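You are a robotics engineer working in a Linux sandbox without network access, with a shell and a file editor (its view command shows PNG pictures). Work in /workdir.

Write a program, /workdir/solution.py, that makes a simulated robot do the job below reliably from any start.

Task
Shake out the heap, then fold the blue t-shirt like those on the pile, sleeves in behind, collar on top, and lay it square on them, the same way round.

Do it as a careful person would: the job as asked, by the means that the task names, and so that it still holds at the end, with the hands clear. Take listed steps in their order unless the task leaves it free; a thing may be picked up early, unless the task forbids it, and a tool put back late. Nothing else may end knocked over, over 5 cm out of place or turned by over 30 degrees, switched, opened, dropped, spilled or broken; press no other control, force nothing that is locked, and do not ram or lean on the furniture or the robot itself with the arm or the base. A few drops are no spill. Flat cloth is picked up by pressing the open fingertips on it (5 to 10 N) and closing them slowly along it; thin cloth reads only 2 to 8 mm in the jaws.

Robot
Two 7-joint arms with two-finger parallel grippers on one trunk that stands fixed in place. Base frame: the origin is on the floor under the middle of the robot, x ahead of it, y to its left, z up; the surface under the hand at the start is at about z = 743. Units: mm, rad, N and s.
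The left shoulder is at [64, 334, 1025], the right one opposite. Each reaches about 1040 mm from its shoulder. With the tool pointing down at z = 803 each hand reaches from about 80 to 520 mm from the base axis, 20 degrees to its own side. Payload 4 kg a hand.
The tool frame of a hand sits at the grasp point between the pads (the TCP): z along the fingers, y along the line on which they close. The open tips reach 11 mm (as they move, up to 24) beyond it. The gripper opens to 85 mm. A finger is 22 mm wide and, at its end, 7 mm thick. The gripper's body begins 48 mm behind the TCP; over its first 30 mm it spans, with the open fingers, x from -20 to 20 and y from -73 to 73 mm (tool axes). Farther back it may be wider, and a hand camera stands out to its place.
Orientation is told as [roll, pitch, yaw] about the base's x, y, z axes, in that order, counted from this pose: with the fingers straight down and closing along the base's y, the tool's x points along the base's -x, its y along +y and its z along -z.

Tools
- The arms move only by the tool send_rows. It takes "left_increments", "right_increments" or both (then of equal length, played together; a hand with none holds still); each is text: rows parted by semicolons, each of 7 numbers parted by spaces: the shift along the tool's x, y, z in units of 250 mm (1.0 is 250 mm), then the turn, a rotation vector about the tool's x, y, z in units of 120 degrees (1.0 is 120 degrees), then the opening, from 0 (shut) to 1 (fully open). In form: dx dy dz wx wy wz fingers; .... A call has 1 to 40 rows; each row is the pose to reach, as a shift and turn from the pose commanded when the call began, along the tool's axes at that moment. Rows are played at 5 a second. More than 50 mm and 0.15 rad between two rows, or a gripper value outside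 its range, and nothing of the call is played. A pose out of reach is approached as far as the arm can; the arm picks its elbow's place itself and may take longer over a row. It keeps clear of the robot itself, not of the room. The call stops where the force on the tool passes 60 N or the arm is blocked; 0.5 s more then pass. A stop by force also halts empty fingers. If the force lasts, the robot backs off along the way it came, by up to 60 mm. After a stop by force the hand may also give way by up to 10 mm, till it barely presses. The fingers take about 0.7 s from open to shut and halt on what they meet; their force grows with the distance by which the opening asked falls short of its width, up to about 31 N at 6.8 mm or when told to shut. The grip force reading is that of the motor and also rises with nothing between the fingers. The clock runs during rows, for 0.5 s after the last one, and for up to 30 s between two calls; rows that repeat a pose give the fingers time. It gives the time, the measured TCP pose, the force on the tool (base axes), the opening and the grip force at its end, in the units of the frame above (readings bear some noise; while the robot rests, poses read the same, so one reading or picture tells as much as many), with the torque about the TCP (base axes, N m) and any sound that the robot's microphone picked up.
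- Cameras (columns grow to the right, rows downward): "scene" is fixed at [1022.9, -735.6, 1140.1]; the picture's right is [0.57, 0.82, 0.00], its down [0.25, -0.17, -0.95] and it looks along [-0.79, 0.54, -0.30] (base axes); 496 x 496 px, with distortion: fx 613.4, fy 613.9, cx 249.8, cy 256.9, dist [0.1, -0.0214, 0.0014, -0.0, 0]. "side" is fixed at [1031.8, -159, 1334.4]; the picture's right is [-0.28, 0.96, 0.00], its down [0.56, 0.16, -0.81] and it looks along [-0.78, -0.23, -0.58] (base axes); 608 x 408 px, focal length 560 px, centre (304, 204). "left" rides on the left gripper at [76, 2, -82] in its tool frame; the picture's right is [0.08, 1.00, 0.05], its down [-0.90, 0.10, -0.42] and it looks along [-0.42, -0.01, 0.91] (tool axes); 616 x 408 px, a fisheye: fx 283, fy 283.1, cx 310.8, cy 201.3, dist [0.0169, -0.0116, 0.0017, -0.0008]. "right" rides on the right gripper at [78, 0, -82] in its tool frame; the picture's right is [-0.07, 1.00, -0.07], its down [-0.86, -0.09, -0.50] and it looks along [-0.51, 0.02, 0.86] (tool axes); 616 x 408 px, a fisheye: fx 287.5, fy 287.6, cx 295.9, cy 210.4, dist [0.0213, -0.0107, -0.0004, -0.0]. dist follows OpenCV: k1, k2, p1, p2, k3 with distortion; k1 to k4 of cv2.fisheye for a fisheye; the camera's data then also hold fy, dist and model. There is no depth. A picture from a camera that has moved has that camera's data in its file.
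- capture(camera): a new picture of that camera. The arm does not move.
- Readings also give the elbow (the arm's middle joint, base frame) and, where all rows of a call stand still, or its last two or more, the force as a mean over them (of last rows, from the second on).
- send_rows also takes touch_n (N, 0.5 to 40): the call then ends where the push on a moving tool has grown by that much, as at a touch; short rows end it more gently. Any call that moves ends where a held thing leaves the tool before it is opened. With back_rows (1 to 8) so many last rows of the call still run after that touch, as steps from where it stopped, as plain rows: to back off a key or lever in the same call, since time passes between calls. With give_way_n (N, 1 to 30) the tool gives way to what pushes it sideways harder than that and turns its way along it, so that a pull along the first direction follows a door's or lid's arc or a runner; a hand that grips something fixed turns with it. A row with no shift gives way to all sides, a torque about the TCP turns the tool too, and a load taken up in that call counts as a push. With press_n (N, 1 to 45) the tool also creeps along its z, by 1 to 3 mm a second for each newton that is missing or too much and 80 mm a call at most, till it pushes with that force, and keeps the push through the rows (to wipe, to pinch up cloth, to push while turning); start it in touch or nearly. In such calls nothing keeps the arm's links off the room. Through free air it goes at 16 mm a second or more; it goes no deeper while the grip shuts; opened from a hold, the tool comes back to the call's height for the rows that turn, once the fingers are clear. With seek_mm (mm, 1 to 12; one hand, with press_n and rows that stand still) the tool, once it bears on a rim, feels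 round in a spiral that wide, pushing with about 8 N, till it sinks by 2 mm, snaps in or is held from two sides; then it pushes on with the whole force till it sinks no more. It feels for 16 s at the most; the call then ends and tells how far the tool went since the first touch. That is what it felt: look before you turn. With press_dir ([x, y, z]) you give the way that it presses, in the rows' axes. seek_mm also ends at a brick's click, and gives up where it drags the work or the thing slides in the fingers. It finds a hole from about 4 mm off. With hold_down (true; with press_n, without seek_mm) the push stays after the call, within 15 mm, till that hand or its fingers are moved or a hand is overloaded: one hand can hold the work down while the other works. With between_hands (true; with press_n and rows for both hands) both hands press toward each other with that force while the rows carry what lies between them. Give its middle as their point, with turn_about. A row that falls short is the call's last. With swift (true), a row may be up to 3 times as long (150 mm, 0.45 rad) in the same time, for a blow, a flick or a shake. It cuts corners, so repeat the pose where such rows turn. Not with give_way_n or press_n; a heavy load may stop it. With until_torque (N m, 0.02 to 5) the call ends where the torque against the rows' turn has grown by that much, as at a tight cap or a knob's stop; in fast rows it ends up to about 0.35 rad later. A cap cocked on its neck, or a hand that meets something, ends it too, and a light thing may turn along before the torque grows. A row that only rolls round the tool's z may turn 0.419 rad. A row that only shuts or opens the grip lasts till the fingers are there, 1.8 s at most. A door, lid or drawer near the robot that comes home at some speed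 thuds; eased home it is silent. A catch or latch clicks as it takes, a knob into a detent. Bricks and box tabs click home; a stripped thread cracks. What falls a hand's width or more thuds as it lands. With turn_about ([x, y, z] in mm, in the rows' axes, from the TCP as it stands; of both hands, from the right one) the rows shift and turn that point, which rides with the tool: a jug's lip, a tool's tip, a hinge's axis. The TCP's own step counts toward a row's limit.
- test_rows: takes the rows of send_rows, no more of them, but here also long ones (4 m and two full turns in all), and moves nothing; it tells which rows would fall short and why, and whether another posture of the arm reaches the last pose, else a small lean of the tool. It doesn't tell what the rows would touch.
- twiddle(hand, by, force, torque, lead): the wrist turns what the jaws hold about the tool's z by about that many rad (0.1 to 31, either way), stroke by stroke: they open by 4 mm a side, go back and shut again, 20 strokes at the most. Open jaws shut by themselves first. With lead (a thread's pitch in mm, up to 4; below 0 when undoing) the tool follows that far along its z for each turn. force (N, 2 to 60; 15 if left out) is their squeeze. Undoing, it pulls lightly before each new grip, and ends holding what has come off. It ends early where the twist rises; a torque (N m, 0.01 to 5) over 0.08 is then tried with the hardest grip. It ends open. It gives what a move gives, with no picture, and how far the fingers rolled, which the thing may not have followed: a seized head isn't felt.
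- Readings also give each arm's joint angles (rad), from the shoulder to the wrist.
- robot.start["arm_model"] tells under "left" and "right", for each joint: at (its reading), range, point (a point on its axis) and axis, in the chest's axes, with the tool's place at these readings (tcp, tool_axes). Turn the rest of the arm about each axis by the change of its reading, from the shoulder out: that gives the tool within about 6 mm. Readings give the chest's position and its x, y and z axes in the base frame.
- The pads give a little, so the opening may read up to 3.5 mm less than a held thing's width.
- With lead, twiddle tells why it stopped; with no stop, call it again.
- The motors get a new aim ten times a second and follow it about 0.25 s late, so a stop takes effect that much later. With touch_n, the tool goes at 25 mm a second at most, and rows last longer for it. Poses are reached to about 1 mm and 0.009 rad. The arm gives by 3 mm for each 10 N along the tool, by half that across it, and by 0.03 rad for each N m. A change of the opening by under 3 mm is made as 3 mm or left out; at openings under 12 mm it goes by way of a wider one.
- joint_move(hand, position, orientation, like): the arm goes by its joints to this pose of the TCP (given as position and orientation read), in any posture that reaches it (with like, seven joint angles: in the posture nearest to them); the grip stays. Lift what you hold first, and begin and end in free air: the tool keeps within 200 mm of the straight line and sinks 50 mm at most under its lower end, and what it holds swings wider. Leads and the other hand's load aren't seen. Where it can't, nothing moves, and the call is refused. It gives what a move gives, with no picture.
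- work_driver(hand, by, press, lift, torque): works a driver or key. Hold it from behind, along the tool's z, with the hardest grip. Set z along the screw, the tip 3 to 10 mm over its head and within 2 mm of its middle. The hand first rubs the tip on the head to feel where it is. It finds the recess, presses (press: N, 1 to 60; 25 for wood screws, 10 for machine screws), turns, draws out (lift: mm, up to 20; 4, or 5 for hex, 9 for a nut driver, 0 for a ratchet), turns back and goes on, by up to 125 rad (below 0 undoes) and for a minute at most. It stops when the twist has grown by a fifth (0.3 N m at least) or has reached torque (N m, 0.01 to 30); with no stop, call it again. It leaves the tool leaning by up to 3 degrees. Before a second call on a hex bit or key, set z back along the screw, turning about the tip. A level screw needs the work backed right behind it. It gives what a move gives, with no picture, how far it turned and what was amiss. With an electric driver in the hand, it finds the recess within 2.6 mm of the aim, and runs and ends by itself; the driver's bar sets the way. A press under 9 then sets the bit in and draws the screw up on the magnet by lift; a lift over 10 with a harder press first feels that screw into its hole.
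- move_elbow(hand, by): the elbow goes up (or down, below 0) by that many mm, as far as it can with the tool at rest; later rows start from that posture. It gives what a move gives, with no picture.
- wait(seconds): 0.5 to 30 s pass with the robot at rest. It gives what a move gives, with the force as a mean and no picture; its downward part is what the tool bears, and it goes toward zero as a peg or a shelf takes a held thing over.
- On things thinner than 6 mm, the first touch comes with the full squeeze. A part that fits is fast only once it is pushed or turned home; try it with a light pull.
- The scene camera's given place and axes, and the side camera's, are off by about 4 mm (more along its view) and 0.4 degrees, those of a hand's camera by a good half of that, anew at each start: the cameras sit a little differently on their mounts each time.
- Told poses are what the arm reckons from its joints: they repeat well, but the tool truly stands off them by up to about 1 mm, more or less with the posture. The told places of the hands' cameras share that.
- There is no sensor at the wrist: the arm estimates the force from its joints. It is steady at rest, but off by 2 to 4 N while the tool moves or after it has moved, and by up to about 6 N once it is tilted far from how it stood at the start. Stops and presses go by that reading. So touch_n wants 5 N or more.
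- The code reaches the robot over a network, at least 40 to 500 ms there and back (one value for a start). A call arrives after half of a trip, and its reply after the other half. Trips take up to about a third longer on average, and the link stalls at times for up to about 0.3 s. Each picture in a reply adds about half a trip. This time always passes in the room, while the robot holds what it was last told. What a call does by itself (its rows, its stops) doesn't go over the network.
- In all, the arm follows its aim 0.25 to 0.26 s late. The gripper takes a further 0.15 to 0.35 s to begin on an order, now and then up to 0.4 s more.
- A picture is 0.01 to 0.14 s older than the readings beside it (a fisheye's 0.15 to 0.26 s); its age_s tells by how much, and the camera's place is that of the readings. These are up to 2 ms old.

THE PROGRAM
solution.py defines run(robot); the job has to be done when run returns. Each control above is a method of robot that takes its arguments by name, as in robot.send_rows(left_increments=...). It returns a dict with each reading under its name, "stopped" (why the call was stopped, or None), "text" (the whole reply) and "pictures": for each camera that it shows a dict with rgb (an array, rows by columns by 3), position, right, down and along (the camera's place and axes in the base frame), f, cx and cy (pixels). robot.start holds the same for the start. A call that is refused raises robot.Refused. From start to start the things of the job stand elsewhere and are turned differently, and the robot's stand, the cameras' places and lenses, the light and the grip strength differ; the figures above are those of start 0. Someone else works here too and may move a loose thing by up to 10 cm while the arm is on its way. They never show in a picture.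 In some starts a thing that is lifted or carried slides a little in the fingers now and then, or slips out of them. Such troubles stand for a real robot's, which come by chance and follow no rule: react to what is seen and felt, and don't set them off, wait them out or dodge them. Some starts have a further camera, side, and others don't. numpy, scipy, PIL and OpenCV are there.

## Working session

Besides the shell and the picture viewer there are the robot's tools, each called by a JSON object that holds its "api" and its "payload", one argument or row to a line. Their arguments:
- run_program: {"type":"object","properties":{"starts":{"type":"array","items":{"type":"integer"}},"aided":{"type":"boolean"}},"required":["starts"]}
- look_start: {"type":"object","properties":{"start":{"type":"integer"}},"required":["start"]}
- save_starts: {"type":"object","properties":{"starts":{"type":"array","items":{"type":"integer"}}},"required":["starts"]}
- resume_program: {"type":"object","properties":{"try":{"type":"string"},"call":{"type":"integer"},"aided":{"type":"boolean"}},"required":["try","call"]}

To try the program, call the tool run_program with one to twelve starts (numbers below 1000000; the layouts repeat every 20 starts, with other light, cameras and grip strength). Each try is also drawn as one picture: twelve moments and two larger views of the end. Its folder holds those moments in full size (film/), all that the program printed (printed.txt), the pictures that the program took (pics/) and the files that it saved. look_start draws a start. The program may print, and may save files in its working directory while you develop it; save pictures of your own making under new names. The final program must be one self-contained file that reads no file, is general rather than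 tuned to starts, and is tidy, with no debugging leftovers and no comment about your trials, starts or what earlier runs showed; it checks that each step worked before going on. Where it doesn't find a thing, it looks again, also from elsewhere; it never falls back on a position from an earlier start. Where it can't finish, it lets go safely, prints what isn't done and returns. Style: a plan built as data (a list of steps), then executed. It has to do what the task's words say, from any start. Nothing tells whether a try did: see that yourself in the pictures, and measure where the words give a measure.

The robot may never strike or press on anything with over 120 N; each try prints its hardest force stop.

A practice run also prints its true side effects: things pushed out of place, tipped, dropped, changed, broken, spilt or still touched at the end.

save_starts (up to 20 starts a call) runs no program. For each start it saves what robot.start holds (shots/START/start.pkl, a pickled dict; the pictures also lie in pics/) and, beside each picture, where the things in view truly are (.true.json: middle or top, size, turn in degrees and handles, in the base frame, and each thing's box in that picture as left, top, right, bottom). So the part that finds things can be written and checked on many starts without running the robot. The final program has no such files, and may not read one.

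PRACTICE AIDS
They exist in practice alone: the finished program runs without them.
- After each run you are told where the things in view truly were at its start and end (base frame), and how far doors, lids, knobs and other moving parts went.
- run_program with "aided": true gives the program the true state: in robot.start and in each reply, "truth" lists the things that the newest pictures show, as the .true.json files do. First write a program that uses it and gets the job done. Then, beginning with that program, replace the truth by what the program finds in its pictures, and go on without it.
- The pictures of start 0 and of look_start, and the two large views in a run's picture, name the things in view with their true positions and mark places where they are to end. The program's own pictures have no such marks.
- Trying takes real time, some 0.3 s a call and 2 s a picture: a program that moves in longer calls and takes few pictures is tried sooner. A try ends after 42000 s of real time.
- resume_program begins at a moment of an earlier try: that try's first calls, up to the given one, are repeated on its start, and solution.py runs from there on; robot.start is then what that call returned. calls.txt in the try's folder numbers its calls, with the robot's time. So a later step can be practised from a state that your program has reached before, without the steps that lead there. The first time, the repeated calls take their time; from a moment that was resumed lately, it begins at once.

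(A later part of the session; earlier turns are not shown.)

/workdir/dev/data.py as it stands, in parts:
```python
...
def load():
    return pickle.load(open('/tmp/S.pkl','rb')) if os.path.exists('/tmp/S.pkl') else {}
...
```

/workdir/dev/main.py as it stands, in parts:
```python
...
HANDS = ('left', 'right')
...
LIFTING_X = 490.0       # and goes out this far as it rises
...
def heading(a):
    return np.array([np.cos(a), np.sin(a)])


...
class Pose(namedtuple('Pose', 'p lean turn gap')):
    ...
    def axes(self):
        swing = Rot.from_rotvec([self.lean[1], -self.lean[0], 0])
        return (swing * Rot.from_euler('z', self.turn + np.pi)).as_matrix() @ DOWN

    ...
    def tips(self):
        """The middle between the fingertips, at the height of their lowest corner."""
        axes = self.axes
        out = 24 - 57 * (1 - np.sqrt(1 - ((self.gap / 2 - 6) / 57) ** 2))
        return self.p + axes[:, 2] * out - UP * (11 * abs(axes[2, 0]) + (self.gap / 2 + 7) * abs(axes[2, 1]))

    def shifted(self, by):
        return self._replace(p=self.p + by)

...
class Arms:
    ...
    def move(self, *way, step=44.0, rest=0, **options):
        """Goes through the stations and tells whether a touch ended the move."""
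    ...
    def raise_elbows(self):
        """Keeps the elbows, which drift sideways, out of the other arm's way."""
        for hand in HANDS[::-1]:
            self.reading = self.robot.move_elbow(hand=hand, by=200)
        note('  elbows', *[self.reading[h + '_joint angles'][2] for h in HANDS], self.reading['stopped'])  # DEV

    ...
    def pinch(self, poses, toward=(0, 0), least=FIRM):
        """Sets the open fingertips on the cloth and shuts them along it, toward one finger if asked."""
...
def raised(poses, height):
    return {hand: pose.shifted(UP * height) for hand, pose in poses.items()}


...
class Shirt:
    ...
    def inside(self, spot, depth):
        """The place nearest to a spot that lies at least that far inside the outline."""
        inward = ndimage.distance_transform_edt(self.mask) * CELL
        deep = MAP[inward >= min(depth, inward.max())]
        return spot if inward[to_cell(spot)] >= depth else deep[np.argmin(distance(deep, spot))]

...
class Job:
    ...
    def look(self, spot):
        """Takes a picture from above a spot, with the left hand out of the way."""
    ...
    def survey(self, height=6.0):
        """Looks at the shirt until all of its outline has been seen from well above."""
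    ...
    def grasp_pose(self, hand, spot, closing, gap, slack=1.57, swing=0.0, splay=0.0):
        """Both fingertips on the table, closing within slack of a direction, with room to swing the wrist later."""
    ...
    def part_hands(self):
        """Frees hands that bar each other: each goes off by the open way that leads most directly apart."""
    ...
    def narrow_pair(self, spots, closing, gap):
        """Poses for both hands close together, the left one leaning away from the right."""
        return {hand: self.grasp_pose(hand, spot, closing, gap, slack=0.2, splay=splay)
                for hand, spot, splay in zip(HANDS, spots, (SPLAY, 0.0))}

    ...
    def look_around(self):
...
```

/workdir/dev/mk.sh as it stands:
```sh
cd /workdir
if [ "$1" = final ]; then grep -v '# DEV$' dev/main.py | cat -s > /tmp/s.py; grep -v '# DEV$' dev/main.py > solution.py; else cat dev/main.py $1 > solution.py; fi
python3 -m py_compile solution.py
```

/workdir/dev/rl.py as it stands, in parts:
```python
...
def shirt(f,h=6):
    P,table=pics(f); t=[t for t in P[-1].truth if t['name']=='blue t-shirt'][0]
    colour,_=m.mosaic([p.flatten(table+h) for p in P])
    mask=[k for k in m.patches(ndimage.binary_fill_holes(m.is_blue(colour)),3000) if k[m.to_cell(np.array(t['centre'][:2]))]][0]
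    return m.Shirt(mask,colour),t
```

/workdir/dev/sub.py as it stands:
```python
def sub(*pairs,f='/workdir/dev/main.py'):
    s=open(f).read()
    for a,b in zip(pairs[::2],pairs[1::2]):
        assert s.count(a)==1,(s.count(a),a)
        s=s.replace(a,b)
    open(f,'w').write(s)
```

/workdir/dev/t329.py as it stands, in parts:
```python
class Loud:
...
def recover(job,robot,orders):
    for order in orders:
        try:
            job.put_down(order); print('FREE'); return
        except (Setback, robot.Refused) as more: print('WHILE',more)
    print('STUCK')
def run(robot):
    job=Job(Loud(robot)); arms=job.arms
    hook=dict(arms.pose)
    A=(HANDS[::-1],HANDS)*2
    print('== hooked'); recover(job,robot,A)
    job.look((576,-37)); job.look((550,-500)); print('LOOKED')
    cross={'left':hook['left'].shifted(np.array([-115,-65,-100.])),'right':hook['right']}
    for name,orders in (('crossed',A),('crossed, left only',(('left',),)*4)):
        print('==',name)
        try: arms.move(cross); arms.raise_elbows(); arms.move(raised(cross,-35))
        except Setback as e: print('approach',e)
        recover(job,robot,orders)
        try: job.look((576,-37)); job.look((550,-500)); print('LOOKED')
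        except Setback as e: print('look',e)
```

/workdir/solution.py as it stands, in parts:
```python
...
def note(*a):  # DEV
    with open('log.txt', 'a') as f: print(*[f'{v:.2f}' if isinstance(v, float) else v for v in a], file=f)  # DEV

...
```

View /workdir/runs/051_start329/film.png

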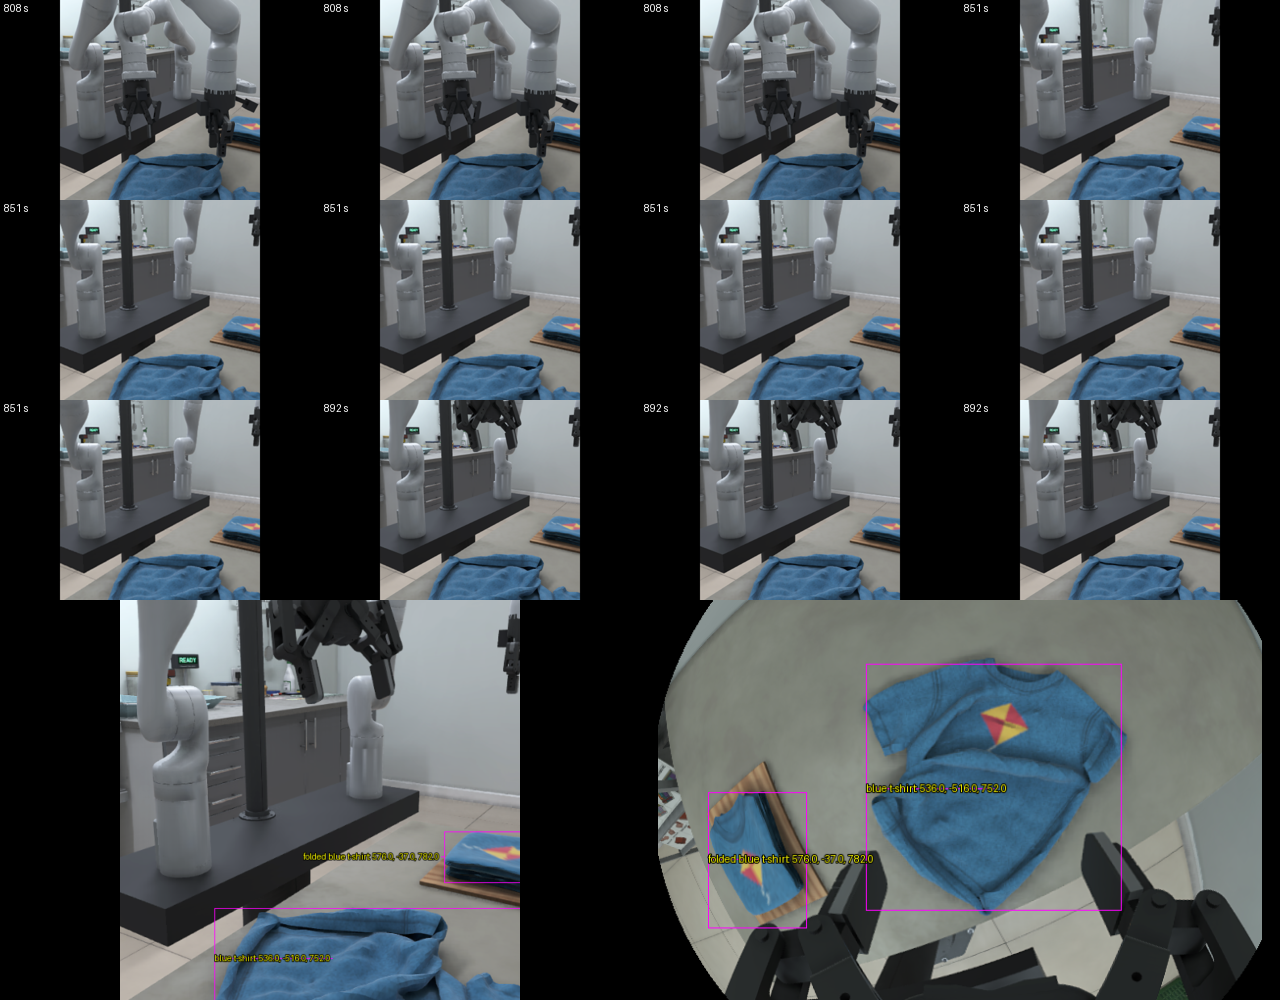

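```bash
cd /workdir && cat > /tmp/e.py <<'E'
from sub import sub
sub('''            clear[:2] = max(clear[0], LIFTING_X), clear[1] + 60
''','''            # It comes out from under the right arm, but stays behind the right hand if that stands ahead of it.
            right = self.pose['right'].p
            farthest = LIFTING_X if right[1] < clear[1] - 110 else min(LIFTING_X, right[0] - 200)
            clear[:2] = max(clear[0], farthest), clear[1] + 60
''')
E
cd dev && PYTHONPATH=. python3 /tmp/e.py && cd .. && python3 - <<'E'
s=open('/workdir/dev/t329.py').read()
s=s[:s.index('def run')]+'''def run(robot):
    job=Job(Loud(robot)); arms=job.arms
    hook=dict(arms.pose)
    A=(HANDS[::-1],HANDS)*2
    print('== hooked'); job.part_hands(); recover(job,robot,A)
    arms.robot=robot; job.look_around(); job.survey(); arms.robot=Loud(robot)
    cross={'left':hook['left'].shifted(np.array([-115,-65,-100.])),'right':hook['right']}
    narrow=raised(job.narrow_pair([np.array([430,-430.]),np.array([486,-532.])],heading(0.5),32.0),70)
    for name,poses,orders in (('crossed, left only',cross,(('left',),)*4),('narrow',narrow,A),('narrow, left only',narrow,(('left',),)*4)):
        print('==',name)
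        try: arms.move(poses); arms.raise_elbows(); arms.move(raised(poses,-35))
        except Setback as e: print('approach',e)
        recover(job,robot,orders)
        try: job.look((550,-500)); print('LOOKED')
        except Setback as e: print('look',e)
    print('== crossed, both holding')
    try: arms.pinch({h:job.grasp_pose(h,job.shirt.inside(q.tips[:2],20),q.axes[:2,1],50.0) for h,q in cross.items()})
    except Setback as e: print('pinch',e)
    recover(job,robot,A)
'''
open('/workdir/dev/t329.py','w').write(s)
E
sh dev/mk.sh dev/t329.py
```

```text
(no output)
```

{"api": "resume_program", "payload": {
  "try": "049_start329",
  "call": 464
}}

```text
start 329: the program ran to its end; ended at 948 s after 72 calls; force stops 0; side effects: none; picture: runs/052_start329/film.png
truly, at the start (base frame, mm): blue t-shirt middle [550.0, -344.0, 771.0], its own corners (two of the hem, then the upper outer ends) [[501.0, -300.0, 745.0], [489.0, -391.0, 745.0], [504.0, -429.0, 744.0], [546.0, -251.0, 744.0]], the middle of its top edge [630.0, -407.0, 745.0], 20% lying open; folded blue t-shirt middle [576.0, -37.0, 782.0], turned -85.0 degrees; folded blue t-shirt middle [585.0, -33.0, 761.0], turned -87.0 degrees; pile board middle [579.0, -34.0, 747.0], turned -86.0 degrees
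truly, at the end (base frame, mm): blue t-shirt middle [535.0, -536.0, 763.0], its own corners (two of the hem, then the upper outer ends) [[628.0, -692.0, 772.0], [556.0, -513.0, 788.0], [404.0, -385.0, 763.0], [511.0, -476.0, 770.0]], the middle of its top edge [528.0, -394.0, 754.0], 35% lying open; folded blue t-shirt middle [576.0, -37.0, 782.0], turned -85.0 degrees
ents', 'right_increments'] L [426.0, -419.7, 801.7] R [486.4, -532.5, 801.1] F [-0.6, -3.2, 0.1] [0.8, -0.7, 1.9] | None | clock: 909.1
send_rows ['left_increments'] L [424.6, -360.1, 896.9] R [486.5, -532.5, 801.4] F [0.1, -2.0, -0.5] [0.5, -0.1, 1.9] | None | clock: 911.3
send_rows ['left_increments'] L [463.8, 293.9, 1054.2] R [486.6, -532.3, 801.4] F [0.7, -1.4, 0.7] [0.4, 0.0, 1.1] | None | clock: 915.3
FREE
send_rows ['left_increments', 'right_increments'] L [463.7, 293.1, 1054.3] R [509.5, -486.0, 1087.8] F [-0.8, -0.4, -0.3] [1.9, -1.2, 0.4] | None | clock: 918.4
LOOKED
== crossed, both holding
send_rows ['left_increments', 'right_increments'] L [355.8, -410.2, 830.2] R [552.0, -345.5, 832.1] F [-0.2, -1.0, -1.0] [0.3, -0.6, 1.1] | None | clock: 923.5
move_elbow {'hand': 'right', 'by': 200} L [355.8, -410.0, 829.9] R [552.1, -345.3, 832.8] F [-0.1, -1.0, -1.1] [0.0, -0.7, 0.1] | None | clock: 924.7 right hand out of reach, approached as far as the arm can: row 1
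move_elbow {'hand': 'left', 'by': 200} L [355.8, -410.1, 830.2] R [552.1, -345.4, 832.7] F [0.0, -1.1, -1.2] [-0.1, -0.6, 0.2] | None | clock: 925.6 left hand out of reach, approached as far as the arm can: row 1
send_rows ['left_increments', 'right_increments'] L [356.0, -410.4, 796.0] R [551.7, -345.7, 797.9] F [0.3, -0.9, -0.1] [0.1, -1.2, 0.6] | None | clock: 927.0
send_rows ['left_increments', 'right_increments'] L [356.0, -412.6, 771.8] R [554.3, -345.8, 770.1] F [-0.2, -1.1, 7.1] [0.9, -2.0, 8.2] | None | clock: 929.6
send_rows ['left_increments'] L [355.8, -349.8, 862.2] R [554.2, -345.5, 770.1] F [0.8, -2.2, -0.6] [0.8, -1.8, 8.0] | None | clock: 931.1
send_rows ['left_increments'] L [463.7, 291.9, 1054.4] R [554.2, -345.5, 770.1] F [-0.7, 0.0, -0.8] [0.6, -0.9, 8.4] | None | clock: 935.7
send_rows ['right_increments'] L [463.8, 291.9, 1054.4] R [551.8, -344.3, 967.2] F [0.0, 0.5, -0.3] [1.2, 0.5, -0.6] | None | clock: 937.5
send_rows ['right_increments'] L [463.9, 291.9, 1054.3] R [466.6, -385.9, 1386.5] F [0.4, 0.3, 0.0] [0.7, -2.4, -0.9] | None | clock: 940.5
send_rows ['right_increments'] L [463.8, 291.9, 1054.4] R [466.1, -385.8, 1356.3] F [0.0, -1.0, -0.3] [1.4, -2.5, 2.1] | None | clock: 942.4
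send_rows ['right_increments'] L [463.7, 292.0, 1054.5] R [665.1, -718.8, 796.8] F [-0.6, 0.3, -0.7] [0.1, -0.1, -0.1] | None | clock: 946.6
send_rows ['right_increments'] L [463.9, 291.8, 1054.3] R [665.9, -718.7, 894.9] F [-0.3, 0.1, -0.8] [0.3, 0.5, -0.6] | None | clock: 948.0
FREE
```

```bash
cd /workdir; sed -e 's/hand out of reach, approached as far as the arm can//g' -e 's/_increments//g' -e 's/| None | clock://' runs/052_start329/printed.txt | cut -c1-260 | grep -v "^move_elbow" | head -70
```

```text
== hooked
test_rows ['right'] L None R None F None None | None | every row is in reach
send_rows ['right'] L [469.6, -345.2, 928.9] R [630.8, -344.7, 844.0] F [0.0, -0.9, -0.7] [0.3, -0.8, 0.5]  811.8
test_rows ['left'] L None R None F None None | None | every row is in reach
send_rows ['left'] L [391.2, -346.2, 928.0] R [631.6, -345.5, 844.4] F [0.5, -1.5, 0.1] [-0.6, -0.4, 0.2]  813.9
send_rows ['right'] L [391.1, -346.3, 928.3] R [631.8, -344.6, 944.2] F [0.0, -1.6, -0.1] [-0.9, 0.6, 0.7]  816.4
send_rows ['right'] L [391.1, -346.3, 928.1] R [407.9, -783.9, 1055.7] F [0.2, -1.3, 0.1] [0.4, -0.7, 0.9]  820.7
send_rows ['left'] L [484.4, -286.3, 1028.2] R [408.0, -784.1, 1055.2] F [1.3, -2.1, -1.0] [0.4, -1.1, 1.1]  822.3
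send_rows ['left'] L [464.3, 293.2, 1053.3] R [408.1, -784.0, 1055.2] F [-0.9, -0.6, 1.0] [1.1, 0.3, 0.8]  826.5
FREE
== crossed, left only
send_rows ['left', 'right'] L [354.1, -410.2, 827.6] R [552.0, -345.2, 832.1] F [0.6, -1.0, -1.0] [0.2, -1.0, 1.9]  868.8
send_rows ['left', 'right'] L [355.2, -409.6, 792.1] R [551.7, -345.2, 797.2] F [0.9, -1.3, 0.2] [0.7, -0.2, 1.5]  871.8
send_rows ['left'] L [354.3, -349.6, 891.0] R [551.6, -345.4, 797.4] F [0.7, -2.0, -1.0] [1.1, -0.2, 1.1]  873.1
send_rows ['left'] L [464.0, 291.8, 1053.6] R [551.6, -345.4, 797.5] F [-1.6, 0.0, 0.2] [1.0, -1.0, 1.7]  877.7
FREE
send_rows ['left', 'right'] L [464.1, 293.3, 1053.6] R [509.7, -485.9, 1088.4] F [-0.8, -1.1, 0.7] [1.6, -0.3, -0.6]  881.2
LOOKED
== narrow
send_rows ['left', 'right'] L [424.7, -419.3, 833.2] R [486.7, -533.0, 835.6] F [-0.2, -2.3, -0.7] [0.2, -0.1, 0.2]  885.5
send_rows ['left', 'right'] L [425.0, -418.4, 797.6] R [487.0, -532.8, 800.3] F [0.3, -3.1, -0.9] [1.0, 0.5, 0.2]  888.3
send_rows ['right'] L [424.8, -418.6, 797.5] R [487.7, -532.8, 899.3] F [0.6, -2.3, -1.5] [0.5, 0.0, 0.5]  889.8
send_rows ['right'] L [424.9, -418.6, 798.0] R [409.2, -785.2, 1056.4] F [0.5, -2.6, -0.5] [0.6, 0.3, 0.2]  891.8
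send_rows ['left'] L [484.4, -360.8, 897.3] R [409.7, -784.9, 1055.8] F [0.3, -2.2, -0.4] [1.0, 0.7, -0.1]  893.9
send_rows ['left'] L [464.4, 292.5, 1053.3] R [409.7, -785.2, 1055.6] F [-0.2, -0.6, 0.2] [0.6, 0.4, -0.4]  898.5
FREE
send_rows ['left', 'right'] L [464.5, 292.8, 1054.3] R [509.7, -485.9, 1087.9] F [0.1, -1.3, -0.2] [1.3, -1.9, 0.8]  901.6
LOOKED
== narrow, left only
send_rows ['left', 'right'] L [425.7, -418.2, 833.5] R [487.6, -532.7, 836.4] F [-0.4, -2.6, -1.1] [0.5, -0.4, 1.8]  906.5
send_rows ['left', 'right'] L [426.0, -419.7, 801.7] R [486.4, -532.5, 801.1] F [-0.6, -3.2, 0.1] [0.8, -0.7, 1.9]  909.1
send_rows ['left'] L [424.6, -360.1, 896.9] R [486.5, -532.5, 801.4] F [0.1, -2.0, -0.5] [0.5, -0.1, 1.9]  911.3
send_rows ['left'] L [463.8, 293.9, 1054.2] R [486.6, -532.3, 801.4] F [0.7, -1.4, 0.7] [0.4, 0.0, 1.1]  915.3
FREE
send_rows ['left', 'right'] L [463.7, 293.1, 1054.3] R [509.5, -486.0, 1087.8] F [-0.8, -0.4, -0.3] [1.9, -1.2, 0.4]  918.4
LOOKED
== crossed, both holding
send_rows ['left', 'right'] L [355.8, -410.2, 830.2] R [552.0, -345.5, 832.1] F [-0.2, -1.0, -1.0] [0.3, -0.6, 1.1]  923.5
send_rows ['left', 'right'] L [356.0, -410.4, 796.0] R [551.7, -345.7, 797.9] F [0.3, -0.9, -0.1] [0.1, -1.2, 0.6]  927.0
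send_rows ['left', 'right'] L [356.0, -412.6, 771.8] R [554.3, -345.8, 770.1] F [-0.2, -1.1, 7.1] [0.9, -2.0, 8.2]  929.6
send_rows ['left'] L [355.8, -349.8, 862.2] R [554.2, -345.5, 770.1] F [0.8, -2.2, -0.6] [0.8, -1.8, 8.0]  931.1
send_rows ['left'] L [463.7, 291.9, 1054.4] R [554.2, -345.5, 770.1] F [-0.7, 0.0, -0.8] [0.6, -0.9, 8.4]  935.7
send_rows ['right'] L [463.8, 291.9, 1054.4] R [551.8, -344.3, 967.2] F [0.0, 0.5, -0.3] [1.2, 0.5, -0.6]  937.5
send_rows ['right'] L [463.9, 291.9, 1054.3] R [466.6, -385.9, 1386.5] F [0.4, 0.3, 0.0] [0.7, -2.4, -0.9]  940.5
send_rows ['right'] L [463.8, 291.9, 1054.4] R [466.1, -385.8, 1356.3] F [0.0, -1.0, -0.3] [1.4, -2.5, 2.1]  942.4
send_rows ['right'] L [463.7, 292.0, 1054.5] R [665.1, -718.8, 796.8] F [-0.6, 0.3, -0.7] [0.1, -0.1, -0.1]  946.6
send_rows ['right'] L [463.9, 291.8, 1054.3] R [665.9, -718.7, 894.9] F [-0.3, 0.1, -0.8] [0.3, 0.5, -0.6]  948.0
FREE
```

```bash
cd /workdir && sh dev/mk.sh final && awk 'length>120' solution.py | wc -l && grep -c "DEV\|note(\|pickle\|truth\|open(" solution.py; diff dev/final_048.py solution.py; cp solution.py dev/final_053.py; md5sum solution.py; timeout 500 python3 dev/fake.py 11 8 2>&1 | tail -8; ls runs | tail -4
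```

```text
0
0
335c335,338
<             clear[:2] = max(clear[0], LIFTING_X), clear[1] + 60
---
>             # It comes out from under the right arm, but stays behind the right hand if that stands ahead of it.
>             right = self.pose['right'].p
>             farthest = LIFTING_X if right[1] < clear[1] - 110 else min(LIFTING_X, right[0] - 200)
>             clear[:2] = max(clear[0], farthest), clear[1] + 60
827,828c830,854
<     def put_down(self):
<         """Lays down whatever is still held and lifts the hands clear."""
---
>     def part_hands(self):
>         """Frees hands that bar each other: each goes off by the open way that leads most directly apart."""
>         arms = self.arms
>         for hand, other in permutations(HANDS[::-1]):
>             pose = arms.pose[hand]
>             away, rise = angle(pose.p - arms.pose[other].p), max(self.table + 80 - pose.tips[2], 0)
>             for off in (0, 0.6, -0.6, 1.2, -1.2):
>                 way = [{hand: pose.shifted(at(heading(away + off) * far, min(rise, 2 * far)))} for far in (10, 40, 80)]
>                 if arms.can_move(*way):
>                     arms.move(*way)
>                     break
> 
>     def withdraw(self, hand):
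>         """Opens a hand and takes it out to its own side."""
>         arms = self.arms
>         aside = arms.shoulder[hand][:2] + ((400, -40) if hand == 'left' else (350, -450))
>         try:
>             arms.let_go(hand)
>             arms.move({hand: arms.reach(hand, at(aside, self.table + 300), gap=OPEN)})
>         except Setback:
>             self.part_hands()
>             raise
> 
>     def put_down(self, order):
>         """Takes the hands away in that order, and lays down whatever is still held."""
832c858
<         for hand in HANDS:
---
>         for hand in order:
834,836c860
<                 arms.let_go(hand)
<                 aside = arms.shoulder[hand][:2] + ((400, -40) if hand == 'left' else (350, -450))
<                 arms.move({hand: arms.reach(hand, at(aside, self.table + 300), gap=OPEN)})
---
>                 self.withdraw(hand)
1165c1189
<             for _ in range(3):
---
>             for order in (HANDS[::-1], HANDS) * 2:
1167c1191
<                     job.put_down()
---
>                     job.put_down(order)
2bacaf5b6a8a1a663fc603d68e7eafe6  solution.py
11 The shirt lies folded on the pile.
8 The shirt lies folded on the pile.
049_start338
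050_start329
051_start329
052_start329
```

{"api": "run_program", "payload": {
  "starts": [340,342,346,348,349,350,351,352,353,355,357,359]
}}

```text
start 340: the program ran to its end; ended at 1209 s after 670 calls; force stops 0; side effects: none; picture: runs/053_start340/film.png
truly, at the start (base frame, mm): blue t-shirt middle [583.0, -373.0, 770.0], its own corners (two of the hem, then the upper outer ends) [[632.0, -416.0, 744.0], [644.0, -325.0, 744.0], [629.0, -288.0, 744.0], [587.0, -466.0, 744.0]], the middle of its top edge [503.0, -310.0, 744.0], 20% lying open; folded blue t-shirt middle [521.0, -49.0, 782.0], turned -111.0 degrees; folded blue t-shirt middle [527.0, -47.0, 761.0], turned -113.0 degrees; pile board middle [525.0, -48.0, 747.0], turned -112.0 degrees
truly, at the end (base frame, mm): blue t-shirt middle [509.0, -54.0, 808.0], its own corners (two of the hem, then the upper outer ends) [[601.0, -82.0, 799.0], [592.0, -108.0, 804.0], [511.0, -91.0, 809.0], [525.0, -116.0, 819.0]], the middle of its top edge [613.0, -99.0, 794.0], 27% lying open; folded blue t-shirt middle [520.0, -49.0, 782.0], turned -111.0 degrees; folded blue t-shirt middle [527.0, -47.0, 761.0], turned -113.0 degrees; pile board middle [525.0, -48.0, 747.0], turned -112.0 degrees
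Could not see that it lies square and flat: the shirt sticks out over the pile.
Could not spread the shirt on its front: the shirt is not in the fingers.
The shirt lies folded on the pile.

start 342: the program ran to its end; ended at 801 s after 439 calls; force stops 0; side effects: none; picture: runs/053_start342/film.png
truly, at the start (base frame, mm): blue t-shirt middle [566.0, -388.0, 761.0], its own corners (two of the hem, then the upper outer ends) [[555.0, -453.0, 735.0], [638.0, -415.0, 735.0], [662.0, -382.0, 734.0], [489.0, -441.0, 734.0]], the middle of its top edge [577.0, -287.0, 735.0], 20% lying open; folded blue t-shirt middle [555.0, -16.0, 773.0], turned -78.0 degrees; folded blue t-shirt middle [564.0, -6.0, 751.0], turned -80.0 degrees; pile board middle [558.0, -12.0, 737.0], turned -79.0 degrees
truly, at the end (base frame, mm): blue t-shirt middle [550.0, -17.0, 796.0], its own corners (two of the hem, then the upper outer ends) [[607.0, 47.0, 789.0], [598.0, -27.0, 796.0], [590.0, 18.0, 787.0], [577.0, 13.0, 807.0]], the middle of its top edge [671.0, 7.0, 781.0], 29% lying open; folded blue t-shirt middle [555.0, -16.0, 773.0], turned -78.0 degrees; folded blue t-shirt middle [564.0, -6.0, 751.0], turned -80.0 degrees; pile board middle [558.0, -12.0, 737.0], turned -79.0 degrees
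The shirt lies folded on the pile.

start 346: the program ran to its end; ended at 798 s after 413 calls; force stops 0; side effects: none; picture: runs/053_start346/film.png
truly, at the start (base frame, mm): blue t-shirt middle [561.0, -424.0, 765.0], its own corners (two of the hem, then the upper outer ends) [[623.0, -402.0, 739.0], [549.0, -348.0, 739.0], [509.0, -343.0, 738.0], [645.0, -465.0, 738.0]], the middle of its top edge [468.0, -464.0, 739.0], 20% lying open; folded blue t-shirt middle [556.0, -68.0, 776.0], turned -103.0 degrees; folded blue t-shirt middle [564.0, -74.0, 755.0], turned -105.0 degrees; pile board middle [561.0, -67.0, 741.0], turned -104.0 degrees
truly, at the end (base frame, mm): blue t-shirt middle [548.0, -67.0, 801.0], its own corners (two of the hem, then the upper outer ends) [[624.0, -32.0, 801.0], [612.0, -77.0, 797.0], [615.0, -52.0, 799.0], [585.0, -118.0, 802.0]], the middle of its top edge [669.0, -89.0, 788.0], 28% lying open; folded blue t-shirt middle [556.0, -68.0, 776.0], turned -103.0 degrees; folded blue t-shirt middle [563.0, -74.0, 755.0], turned -105.0 degrees; pile board middle [561.0, -67.0, 741.0], turned -104.0 degrees
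Could not see that it lies square and flat: the shirt does not lie square on the pile.
The shirt lies folded on the pile.

start 348: the program ran to its end; ended at 918 s after 519 calls; force stops 0; side effects: none; picture: runs/053_start348/film.png
truly, at the start (base frame, mm): blue t-shirt middle [525.0, -437.0, 768.0], its own corners (two of the hem, then the upper outer ends) [[518.0, -502.0, 742.0], [599.0, -459.0, 742.0], [620.0, -425.0, 742.0], [451.0, -494.0, 742.0]], the middle of its top edge [529.0, -335.0, 742.0], 20% lying open; folded blue t-shirt middle [573.0, -104.0, 780.0], turned -76.0 degrees; folded blue t-shirt middle [581.0, -97.0, 759.0], turned -78.0 degrees; pile board middle [576.0, -100.0, 745.0], turned -77.0 degrees
truly, at the end (base frame, mm): blue t-shirt middle [559.0, -102.0, 804.0], its own corners (two of the hem, then the upper outer ends) [[637.0, -35.0, 797.0], [665.0, -114.0, 800.0], [590.0, -53.0, 800.0], [544.0, -118.0, 815.0]], the middle of its top edge [672.0, -94.0, 796.0], 27% lying open; folded blue t-shirt middle [573.0, -104.0, 780.0], turned -76.0 degrees; folded blue t-shirt middle [581.0, -97.0, 759.0], turned -78.0 degrees; pile board middle [576.0, -100.0, 745.0], turned -77.0 degrees
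Could not see that it is folded like the others: the folded shirt is not the size of the others.
The shirt lies folded on the pile.

start 349: the program ran to its end; ended at 2127 s after 1147 calls; force stops 0; side effects: none; picture: runs/053_start349/film.png
truly, at the start (base frame, mm): blue t-shirt middle [550.0, -344.0, 771.0], its own corners (two of the hem, then the upper outer ends) [[501.0, -300.0, 745.0], [489.0, -391.0, 745.0], [504.0, -429.0, 744.0], [546.0, -251.0, 744.0]], the middle of its top edge [630.0, -407.0, 745.0], 20% lying open; folded blue t-shirt middle [576.0, -37.0, 782.0], turned -85.0 degrees; folded blue t-shirt middle [585.0, -33.0, 761.0], turned -87.0 degrees; pile board middle [579.0, -34.0, 747.0], turned -86.0 degrees
truly, at the end (base frame, mm): blue t-shirt middle [572.0, -37.0, 805.0], its own corners (two of the hem, then the upper outer ends) [[662.0, -5.0, 797.0], [672.0, -60.0, 802.0], [627.0, -60.0, 802.0], [603.0, -49.0, 810.0]], the middle of its top edge [681.0, -35.0, 797.0], 26% lying open; folded blue t-shirt middle [576.0, -37.0, 782.0], turned -85.0 degrees; folded blue t-shirt middle [585.0, -33.0, 761.0], turned -87.0 degrees; pile board middle [579.0, -34.0, 747.0], turned -86.0 degrees
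Could not see that it is folded like the others: the folded shirt is not the size of the others.
Could not spread the shirt on its front: the fingers missed the cloth.
Could not fold the hem up to the collar: an edge of the shirt is not where it should be.
Could not see that it lies square and flat: the shirt sticks out over the pile.
The shirt lies folded on the pile.

start 350: the program ran to its end; ended at 1583 s after 839 calls; force stops 0; side effects: none; picture: runs/053_start350/film.png
truly, at the start (base frame, mm): blue t-shirt middle [516.0, -454.0, 777.0], its own corners (two of the hem, then the upper outer ends) [[516.0, -519.0, 751.0], [592.0, -468.0, 751.0], [610.0, -431.0, 751.0], [449.0, -519.0, 751.0]], the middle of its top edge [509.0, -352.0, 751.0], 20% lying open; folded blue t-shirt middle [478.0, -99.0, 789.0], turned -97.0 degrees; folded blue t-shirt middle [485.0, -101.0, 767.0], turned -99.0 degrees; pile board middle [482.0, -97.0, 753.0], turned -98.0 degrees
truly, at the end (base frame, mm): blue t-shirt middle [460.0, -101.0, 813.0], its own corners (two of the hem, then the upper outer ends) [[542.0, -66.0, 813.0], [548.0, -143.0, 810.0], [491.0, -45.0, 814.0], [478.0, -145.0, 812.0]], the middle of its top edge [568.0, -122.0, 805.0], 26% lying open; folded blue t-shirt middle [477.0, -99.0, 789.0], turned -97.0 degrees; folded blue t-shirt middle [485.0, -101.0, 767.0], turned -99.0 degrees; pile board middle [482.0, -97.0, 753.0], turned -98.0 degrees
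Could not see that it lies square and flat: the shirt sticks out over the pile.
Could not spread the shirt on its front: the shirt is not in the fingers.
Could not see that it lies square and flat: the shirt sticks out over the pile.
Could not spread the shirt on its front: the shirt is not in the fingers.
The shirt lies folded on the pile.

start 351: the program ran to its end; ended at 2634 s after 1263 calls; force stops 0; side effects: none; picture: runs/053_start351/film.png
truly, at the start (base frame, mm): blue t-shirt middle [538.0, -435.0, 767.0], its own corners (two of the hem, then the upper outer ends) [[473.0, -428.0, 741.0], [516.0, -509.0, 741.0], [550.0, -530.0, 740.0], [480.0, -361.0, 740.0]], the middle of its top edge [640.0, -439.0, 741.0], 20% lying open; folded blue t-shirt middle [568.0, -150.0, 778.0], turned -97.0 degrees; folded blue t-shirt middle [576.0, -153.0, 757.0], turned -99.0 degrees; pile board middle [573.0, -148.0, 743.0], turned -98.0 degrees
truly, at the end (base frame, mm): blue t-shirt middle [565.0, -149.0, 801.0], its own corners (two of the hem, then the upper outer ends) [[669.0, -112.0, 799.0], [647.0, -198.0, 801.0], [582.0, -127.0, 796.0], [620.0, -123.0, 799.0]], the middle of its top edge [671.0, -170.0, 790.0], 27% lying open; folded blue t-shirt middle [568.0, -150.0, 778.0], turned -97.0 degrees; folded blue t-shirt middle [576.0, -153.0, 757.0], turned -99.0 degrees; pile board middle [573.0, -148.0, 743.0], turned -98.0 degrees
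Could not see that it lies square and flat: the shirt does not lie square on the pile.
Could not fold the hem up to the collar: the cloth cannot be reached.
Could not fold the hem up to the collar: the cloth cannot be reached.
Could not spread the shirt on its front: the fingers missed the cloth.
Could not fold the hem up to the collar: the cloth cannot be reached.
Could not spread the shirt on its front: the shirt is not in the fingers.
The shirt lies folded on the pile.

start 352: the program ran to its end; ended at 1112 s after 551 calls; force stops 0; side effects: none; picture: runs/053_start352/film.png
truly, at the start (base frame, mm): blue t-shirt middle [606.0, -329.0, 759.0], its own corners (two of the hem, then the upper outer ends) [[625.0, -392.0, 733.0], [683.0, -320.0, 733.0], [689.0, -280.0, 732.0], [561.0, -411.0, 732.0]], the middle of its top edge [570.0, -234.0, 733.0], 20% lying open; folded blue t-shirt middle [557.0, 18.0, 771.0], turned -76.0 degrees; folded blue t-shirt middle [565.0, 28.0, 749.0], turned -77.0 degrees; pile board middle [560.0, 22.0, 735.0], turned -76.0 degrees
truly, at the end (base frame, mm): blue t-shirt middle [552.0, 25.0, 794.0], its own corners (two of the hem, then the upper outer ends) [[632.0, 105.0, 789.0], [637.0, 17.0, 789.0], [573.0, 2.0, 794.0], [591.0, 77.0, 794.0]], the middle of its top edge [660.0, 61.0, 782.0], 28% lying open; folded blue t-shirt middle [557.0, 18.0, 771.0], turned -75.0 degrees; folded blue t-shirt middle [565.0, 27.0, 749.0], turned -77.0 degrees; pile board middle [560.0, 21.0, 735.0], turned -76.0 degrees
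Could not see that it lies square and flat: the shirt sticks out over the pile.
The shirt lies folded on the pile.

start 353: the program ran to its end; ended at 500 s after 250 calls; force stops 0; side effects: none; picture: runs/053_start353/film.png
truly, at the start (base frame, mm): blue t-shirt middle [502.0, -464.0, 770.0], its own corners (two of the hem, then the upper outer ends) [[513.0, -399.0, 744.0], [430.0, -437.0, 744.0], [406.0, -470.0, 743.0], [579.0, -411.0, 743.0]], the middle of its top edge [491.0, -565.0, 744.0], 20% lying open; folded blue t-shirt middle [505.0, -153.0, 781.0], turned -83.0 degrees; folded blue t-shirt middle [515.0, -144.0, 760.0], turned -85.0 degrees; pile board middle [509.0, -150.0, 746.0], turned -84.0 degrees
truly, at the end (base frame, mm): blue t-shirt middle [494.0, -153.0, 806.0], its own corners (two of the hem, then the upper outer ends) [[543.0, -139.0, 800.0], [586.0, -205.0, 804.0], [543.0, -111.0, 804.0], [514.0, -127.0, 816.0]], the middle of its top edge [610.0, -148.0, 793.0], 28% lying open; folded blue t-shirt middle [505.0, -153.0, 781.0], turned -83.0 degrees; folded blue t-shirt middle [515.0, -144.0, 760.0], turned -85.0 degrees; pile board middle [509.0, -150.0, 746.0], turned -84.0 degrees
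The shirt lies folded on the pile.

start 355: the program ran to its end; ended at 451 s after 248 calls; force stops 0; side effects: none; picture: runs/053_start355/film.png
truly, at the start (base frame, mm): blue t-shirt middle [615.0, -341.0, 765.0], its own corners (two of the hem, then the upper outer ends) [[669.0, -378.0, 739.0], [670.0, -286.0, 739.0], [650.0, -251.0, 738.0], [631.0, -433.0, 738.0]], the middle of its top edge [528.0, -288.0, 739.0], 20% lying open; folded blue t-shirt middle [488.0, 7.0, 776.0], turned -74.0 degrees; folded blue t-shirt middle [496.0, 17.0, 755.0], turned -76.0 degrees; pile board middle [491.0, 10.0, 741.0], turned -75.0 degrees
truly, at the end (base frame, mm): blue t-shirt middle [478.0, 7.0, 800.0], its own corners (two of the hem, then the upper outer ends) [[559.0, 69.0, 793.0], [576.0, 0.0, 796.0], [510.0, 77.0, 802.0], [492.0, 28.0, 810.0]], the middle of its top edge [586.0, 32.0, 788.0], 25% lying open; folded blue t-shirt middle [488.0, 7.0, 776.0], turned -74.0 degrees; folded blue t-shirt middle [496.0, 17.0, 755.0], turned -76.0 degrees; pile board middle [491.0, 10.0, 741.0], turned -75.0 degrees
The shirt lies folded on the pile.

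start 357: the program ran to its end; ended at 1395 s after 746 calls; force stops 0; side effects: none; picture: runs/053_start357/film.png
truly, at the start (base frame, mm): blue t-shirt middle [591.0, -354.0, 761.0], its own corners (two of the hem, then the upper outer ends) [[527.0, -363.0, 735.0], [588.0, -431.0, 735.0], [627.0, -444.0, 735.0], [518.0, -297.0, 735.0]], the middle of its top edge [691.0, -333.0, 735.0], 20% lying open; folded blue t-shirt middle [509.0, -52.0, 773.0], turned -94.0 degrees; folded blue t-shirt middle [517.0, -56.0, 751.0], turned -96.0 degrees; pile board middle [513.0, -50.0, 737.0], turned -95.0 degrees
truly, at the end (base frame, mm): blue t-shirt middle [500.0, -49.0, 798.0], its own corners (two of the hem, then the upper outer ends) [[592.0, 17.0, 788.0], [562.0, -79.0, 801.0], [540.0, -47.0, 792.0], [521.0, -53.0, 802.0]], the middle of its top edge [614.0, -53.0, 785.0], 28% lying open; folded blue t-shirt middle [509.0, -52.0, 773.0], turned -94.0 degrees; folded blue t-shirt middle [517.0, -56.0, 751.0], turned -96.0 degrees; pile board middle [513.0, -50.0, 737.0], turned -95.0 degrees
Could not see that it lies square and flat: the shirt sticks out over the pile.
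Could not see that it lies square and flat: the shirt sticks out over the pile.
The shirt lies folded on the pile.

start 359: the program ran to its end; ended at 481 s after 262 calls; force stops 0; side effects: none; picture: runs/053_start359/film.png
truly, at the start (base frame, mm): blue t-shirt middle [578.0, -384.0, 771.0], its own corners (two of the hem, then the upper outer ends) [[575.0, -320.0, 746.0], [540.0, -353.0, 752.0], [486.0, -371.0, 746.0], [668.0, -361.0, 746.0]], the middle of its top edge [543.0, -485.0, 747.0], 21% lying open; folded blue t-shirt middle [570.0, -21.0, 784.0], turned -88.0 degrees; folded blue t-shirt middle [578.0, -18.0, 763.0], turned -89.0 degrees; pile board middle [573.0, -18.0, 749.0], turned -88.0 degrees
truly, at the end (base frame, mm): blue t-shirt middle [561.0, -21.0, 809.0], its own corners (two of the hem, then the upper outer ends) [[657.0, 57.0, 798.0], [653.0, -69.0, 800.0], [586.0, -13.0, 800.0], [592.0, -43.0, 819.0]], the middle of its top edge [670.0, -25.0, 796.0], 28% lying open; folded blue t-shirt middle [570.0, -21.0, 784.0], turned -88.0 degrees; folded blue t-shirt middle [578.0, -18.0, 763.0], turned -89.0 degrees; pile board middle [573.0, -18.0, 749.0], turned -88.0 degrees
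The shirt lies folded on the pile.
```

```bash
cd /workdir && python3 - <<'E'
import json
e=json.load(open('dev/end.json'))
e.update({"340":[[509,-54],[613,-99]],"342":[[550,-17],[671,7]],"346":[[548,-67],[669,-89]],"348":[[559,-102],[672,-94]],"349":[[572,-37],[681,-35]],"350":[[460,-101],[568,-122]],"351":[[565,-149],[671,-170]],"352":[[552,25],[660,61]],"353":[[494,-153],[610,-148]],"355":[[478,7],[586,32]],"357":[[500,-49],[614,-53]],"359":[[561,-21],[670,-25]]})
json.dump(e,open('dev/end.json','w'))
E
python3 dev/fin.py runs/053*
```

```text
340 beyond L,far,R,near [-3, 2, 2, 3] middle [-9.0, -9.0] neck [-14.0, 104.0]
342 beyond L,far,R,near [1, 10, -8, 2] middle [0.0, -5.0] neck [-2.0, 118.0]
346 beyond L,far,R,near [-1, 12, 6, 2] middle [-1.0, -8.0] neck [5.0, 115.0]
348 beyond L,far,R,near [11, -3, -7, 9] middle [5.0, -13.0] neck [-14.0, 98.0]
349 beyond L,far,R,near [2, 4, -6, -3] middle [0.0, -4.0] neck [-7.0, 105.0]
350 beyond L,far,R,near [-3, -6, -1, 11] middle [-4.0, -18.0] neck [-12.0, 92.0]
351 beyond L,far,R,near [4, 2, -4, -3] middle [1.0, -3.0] neck [-7.0, 105.0]
352 beyond L,far,R,near [7, 9, -4, -5] middle [8.0, -3.0] neck [17.0, 110.0]
353 beyond L,far,R,near [1, 3, -1, 7] middle [1.0, -11.0] neck [-8.0, 105.0]
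355 beyond L,far,R,near [0, 1, -5, 2] middle [3.0, -10.0] neck [-3.0, 101.0]
357 beyond L,far,R,near [9, 2, 0, -2] middle [2.0, -9.0] neck [6.0, 105.0]
359 beyond L,far,R,near [3, -2, 1, -2] middle [0.0, -9.0] neck [-7.0, 100.0]
```

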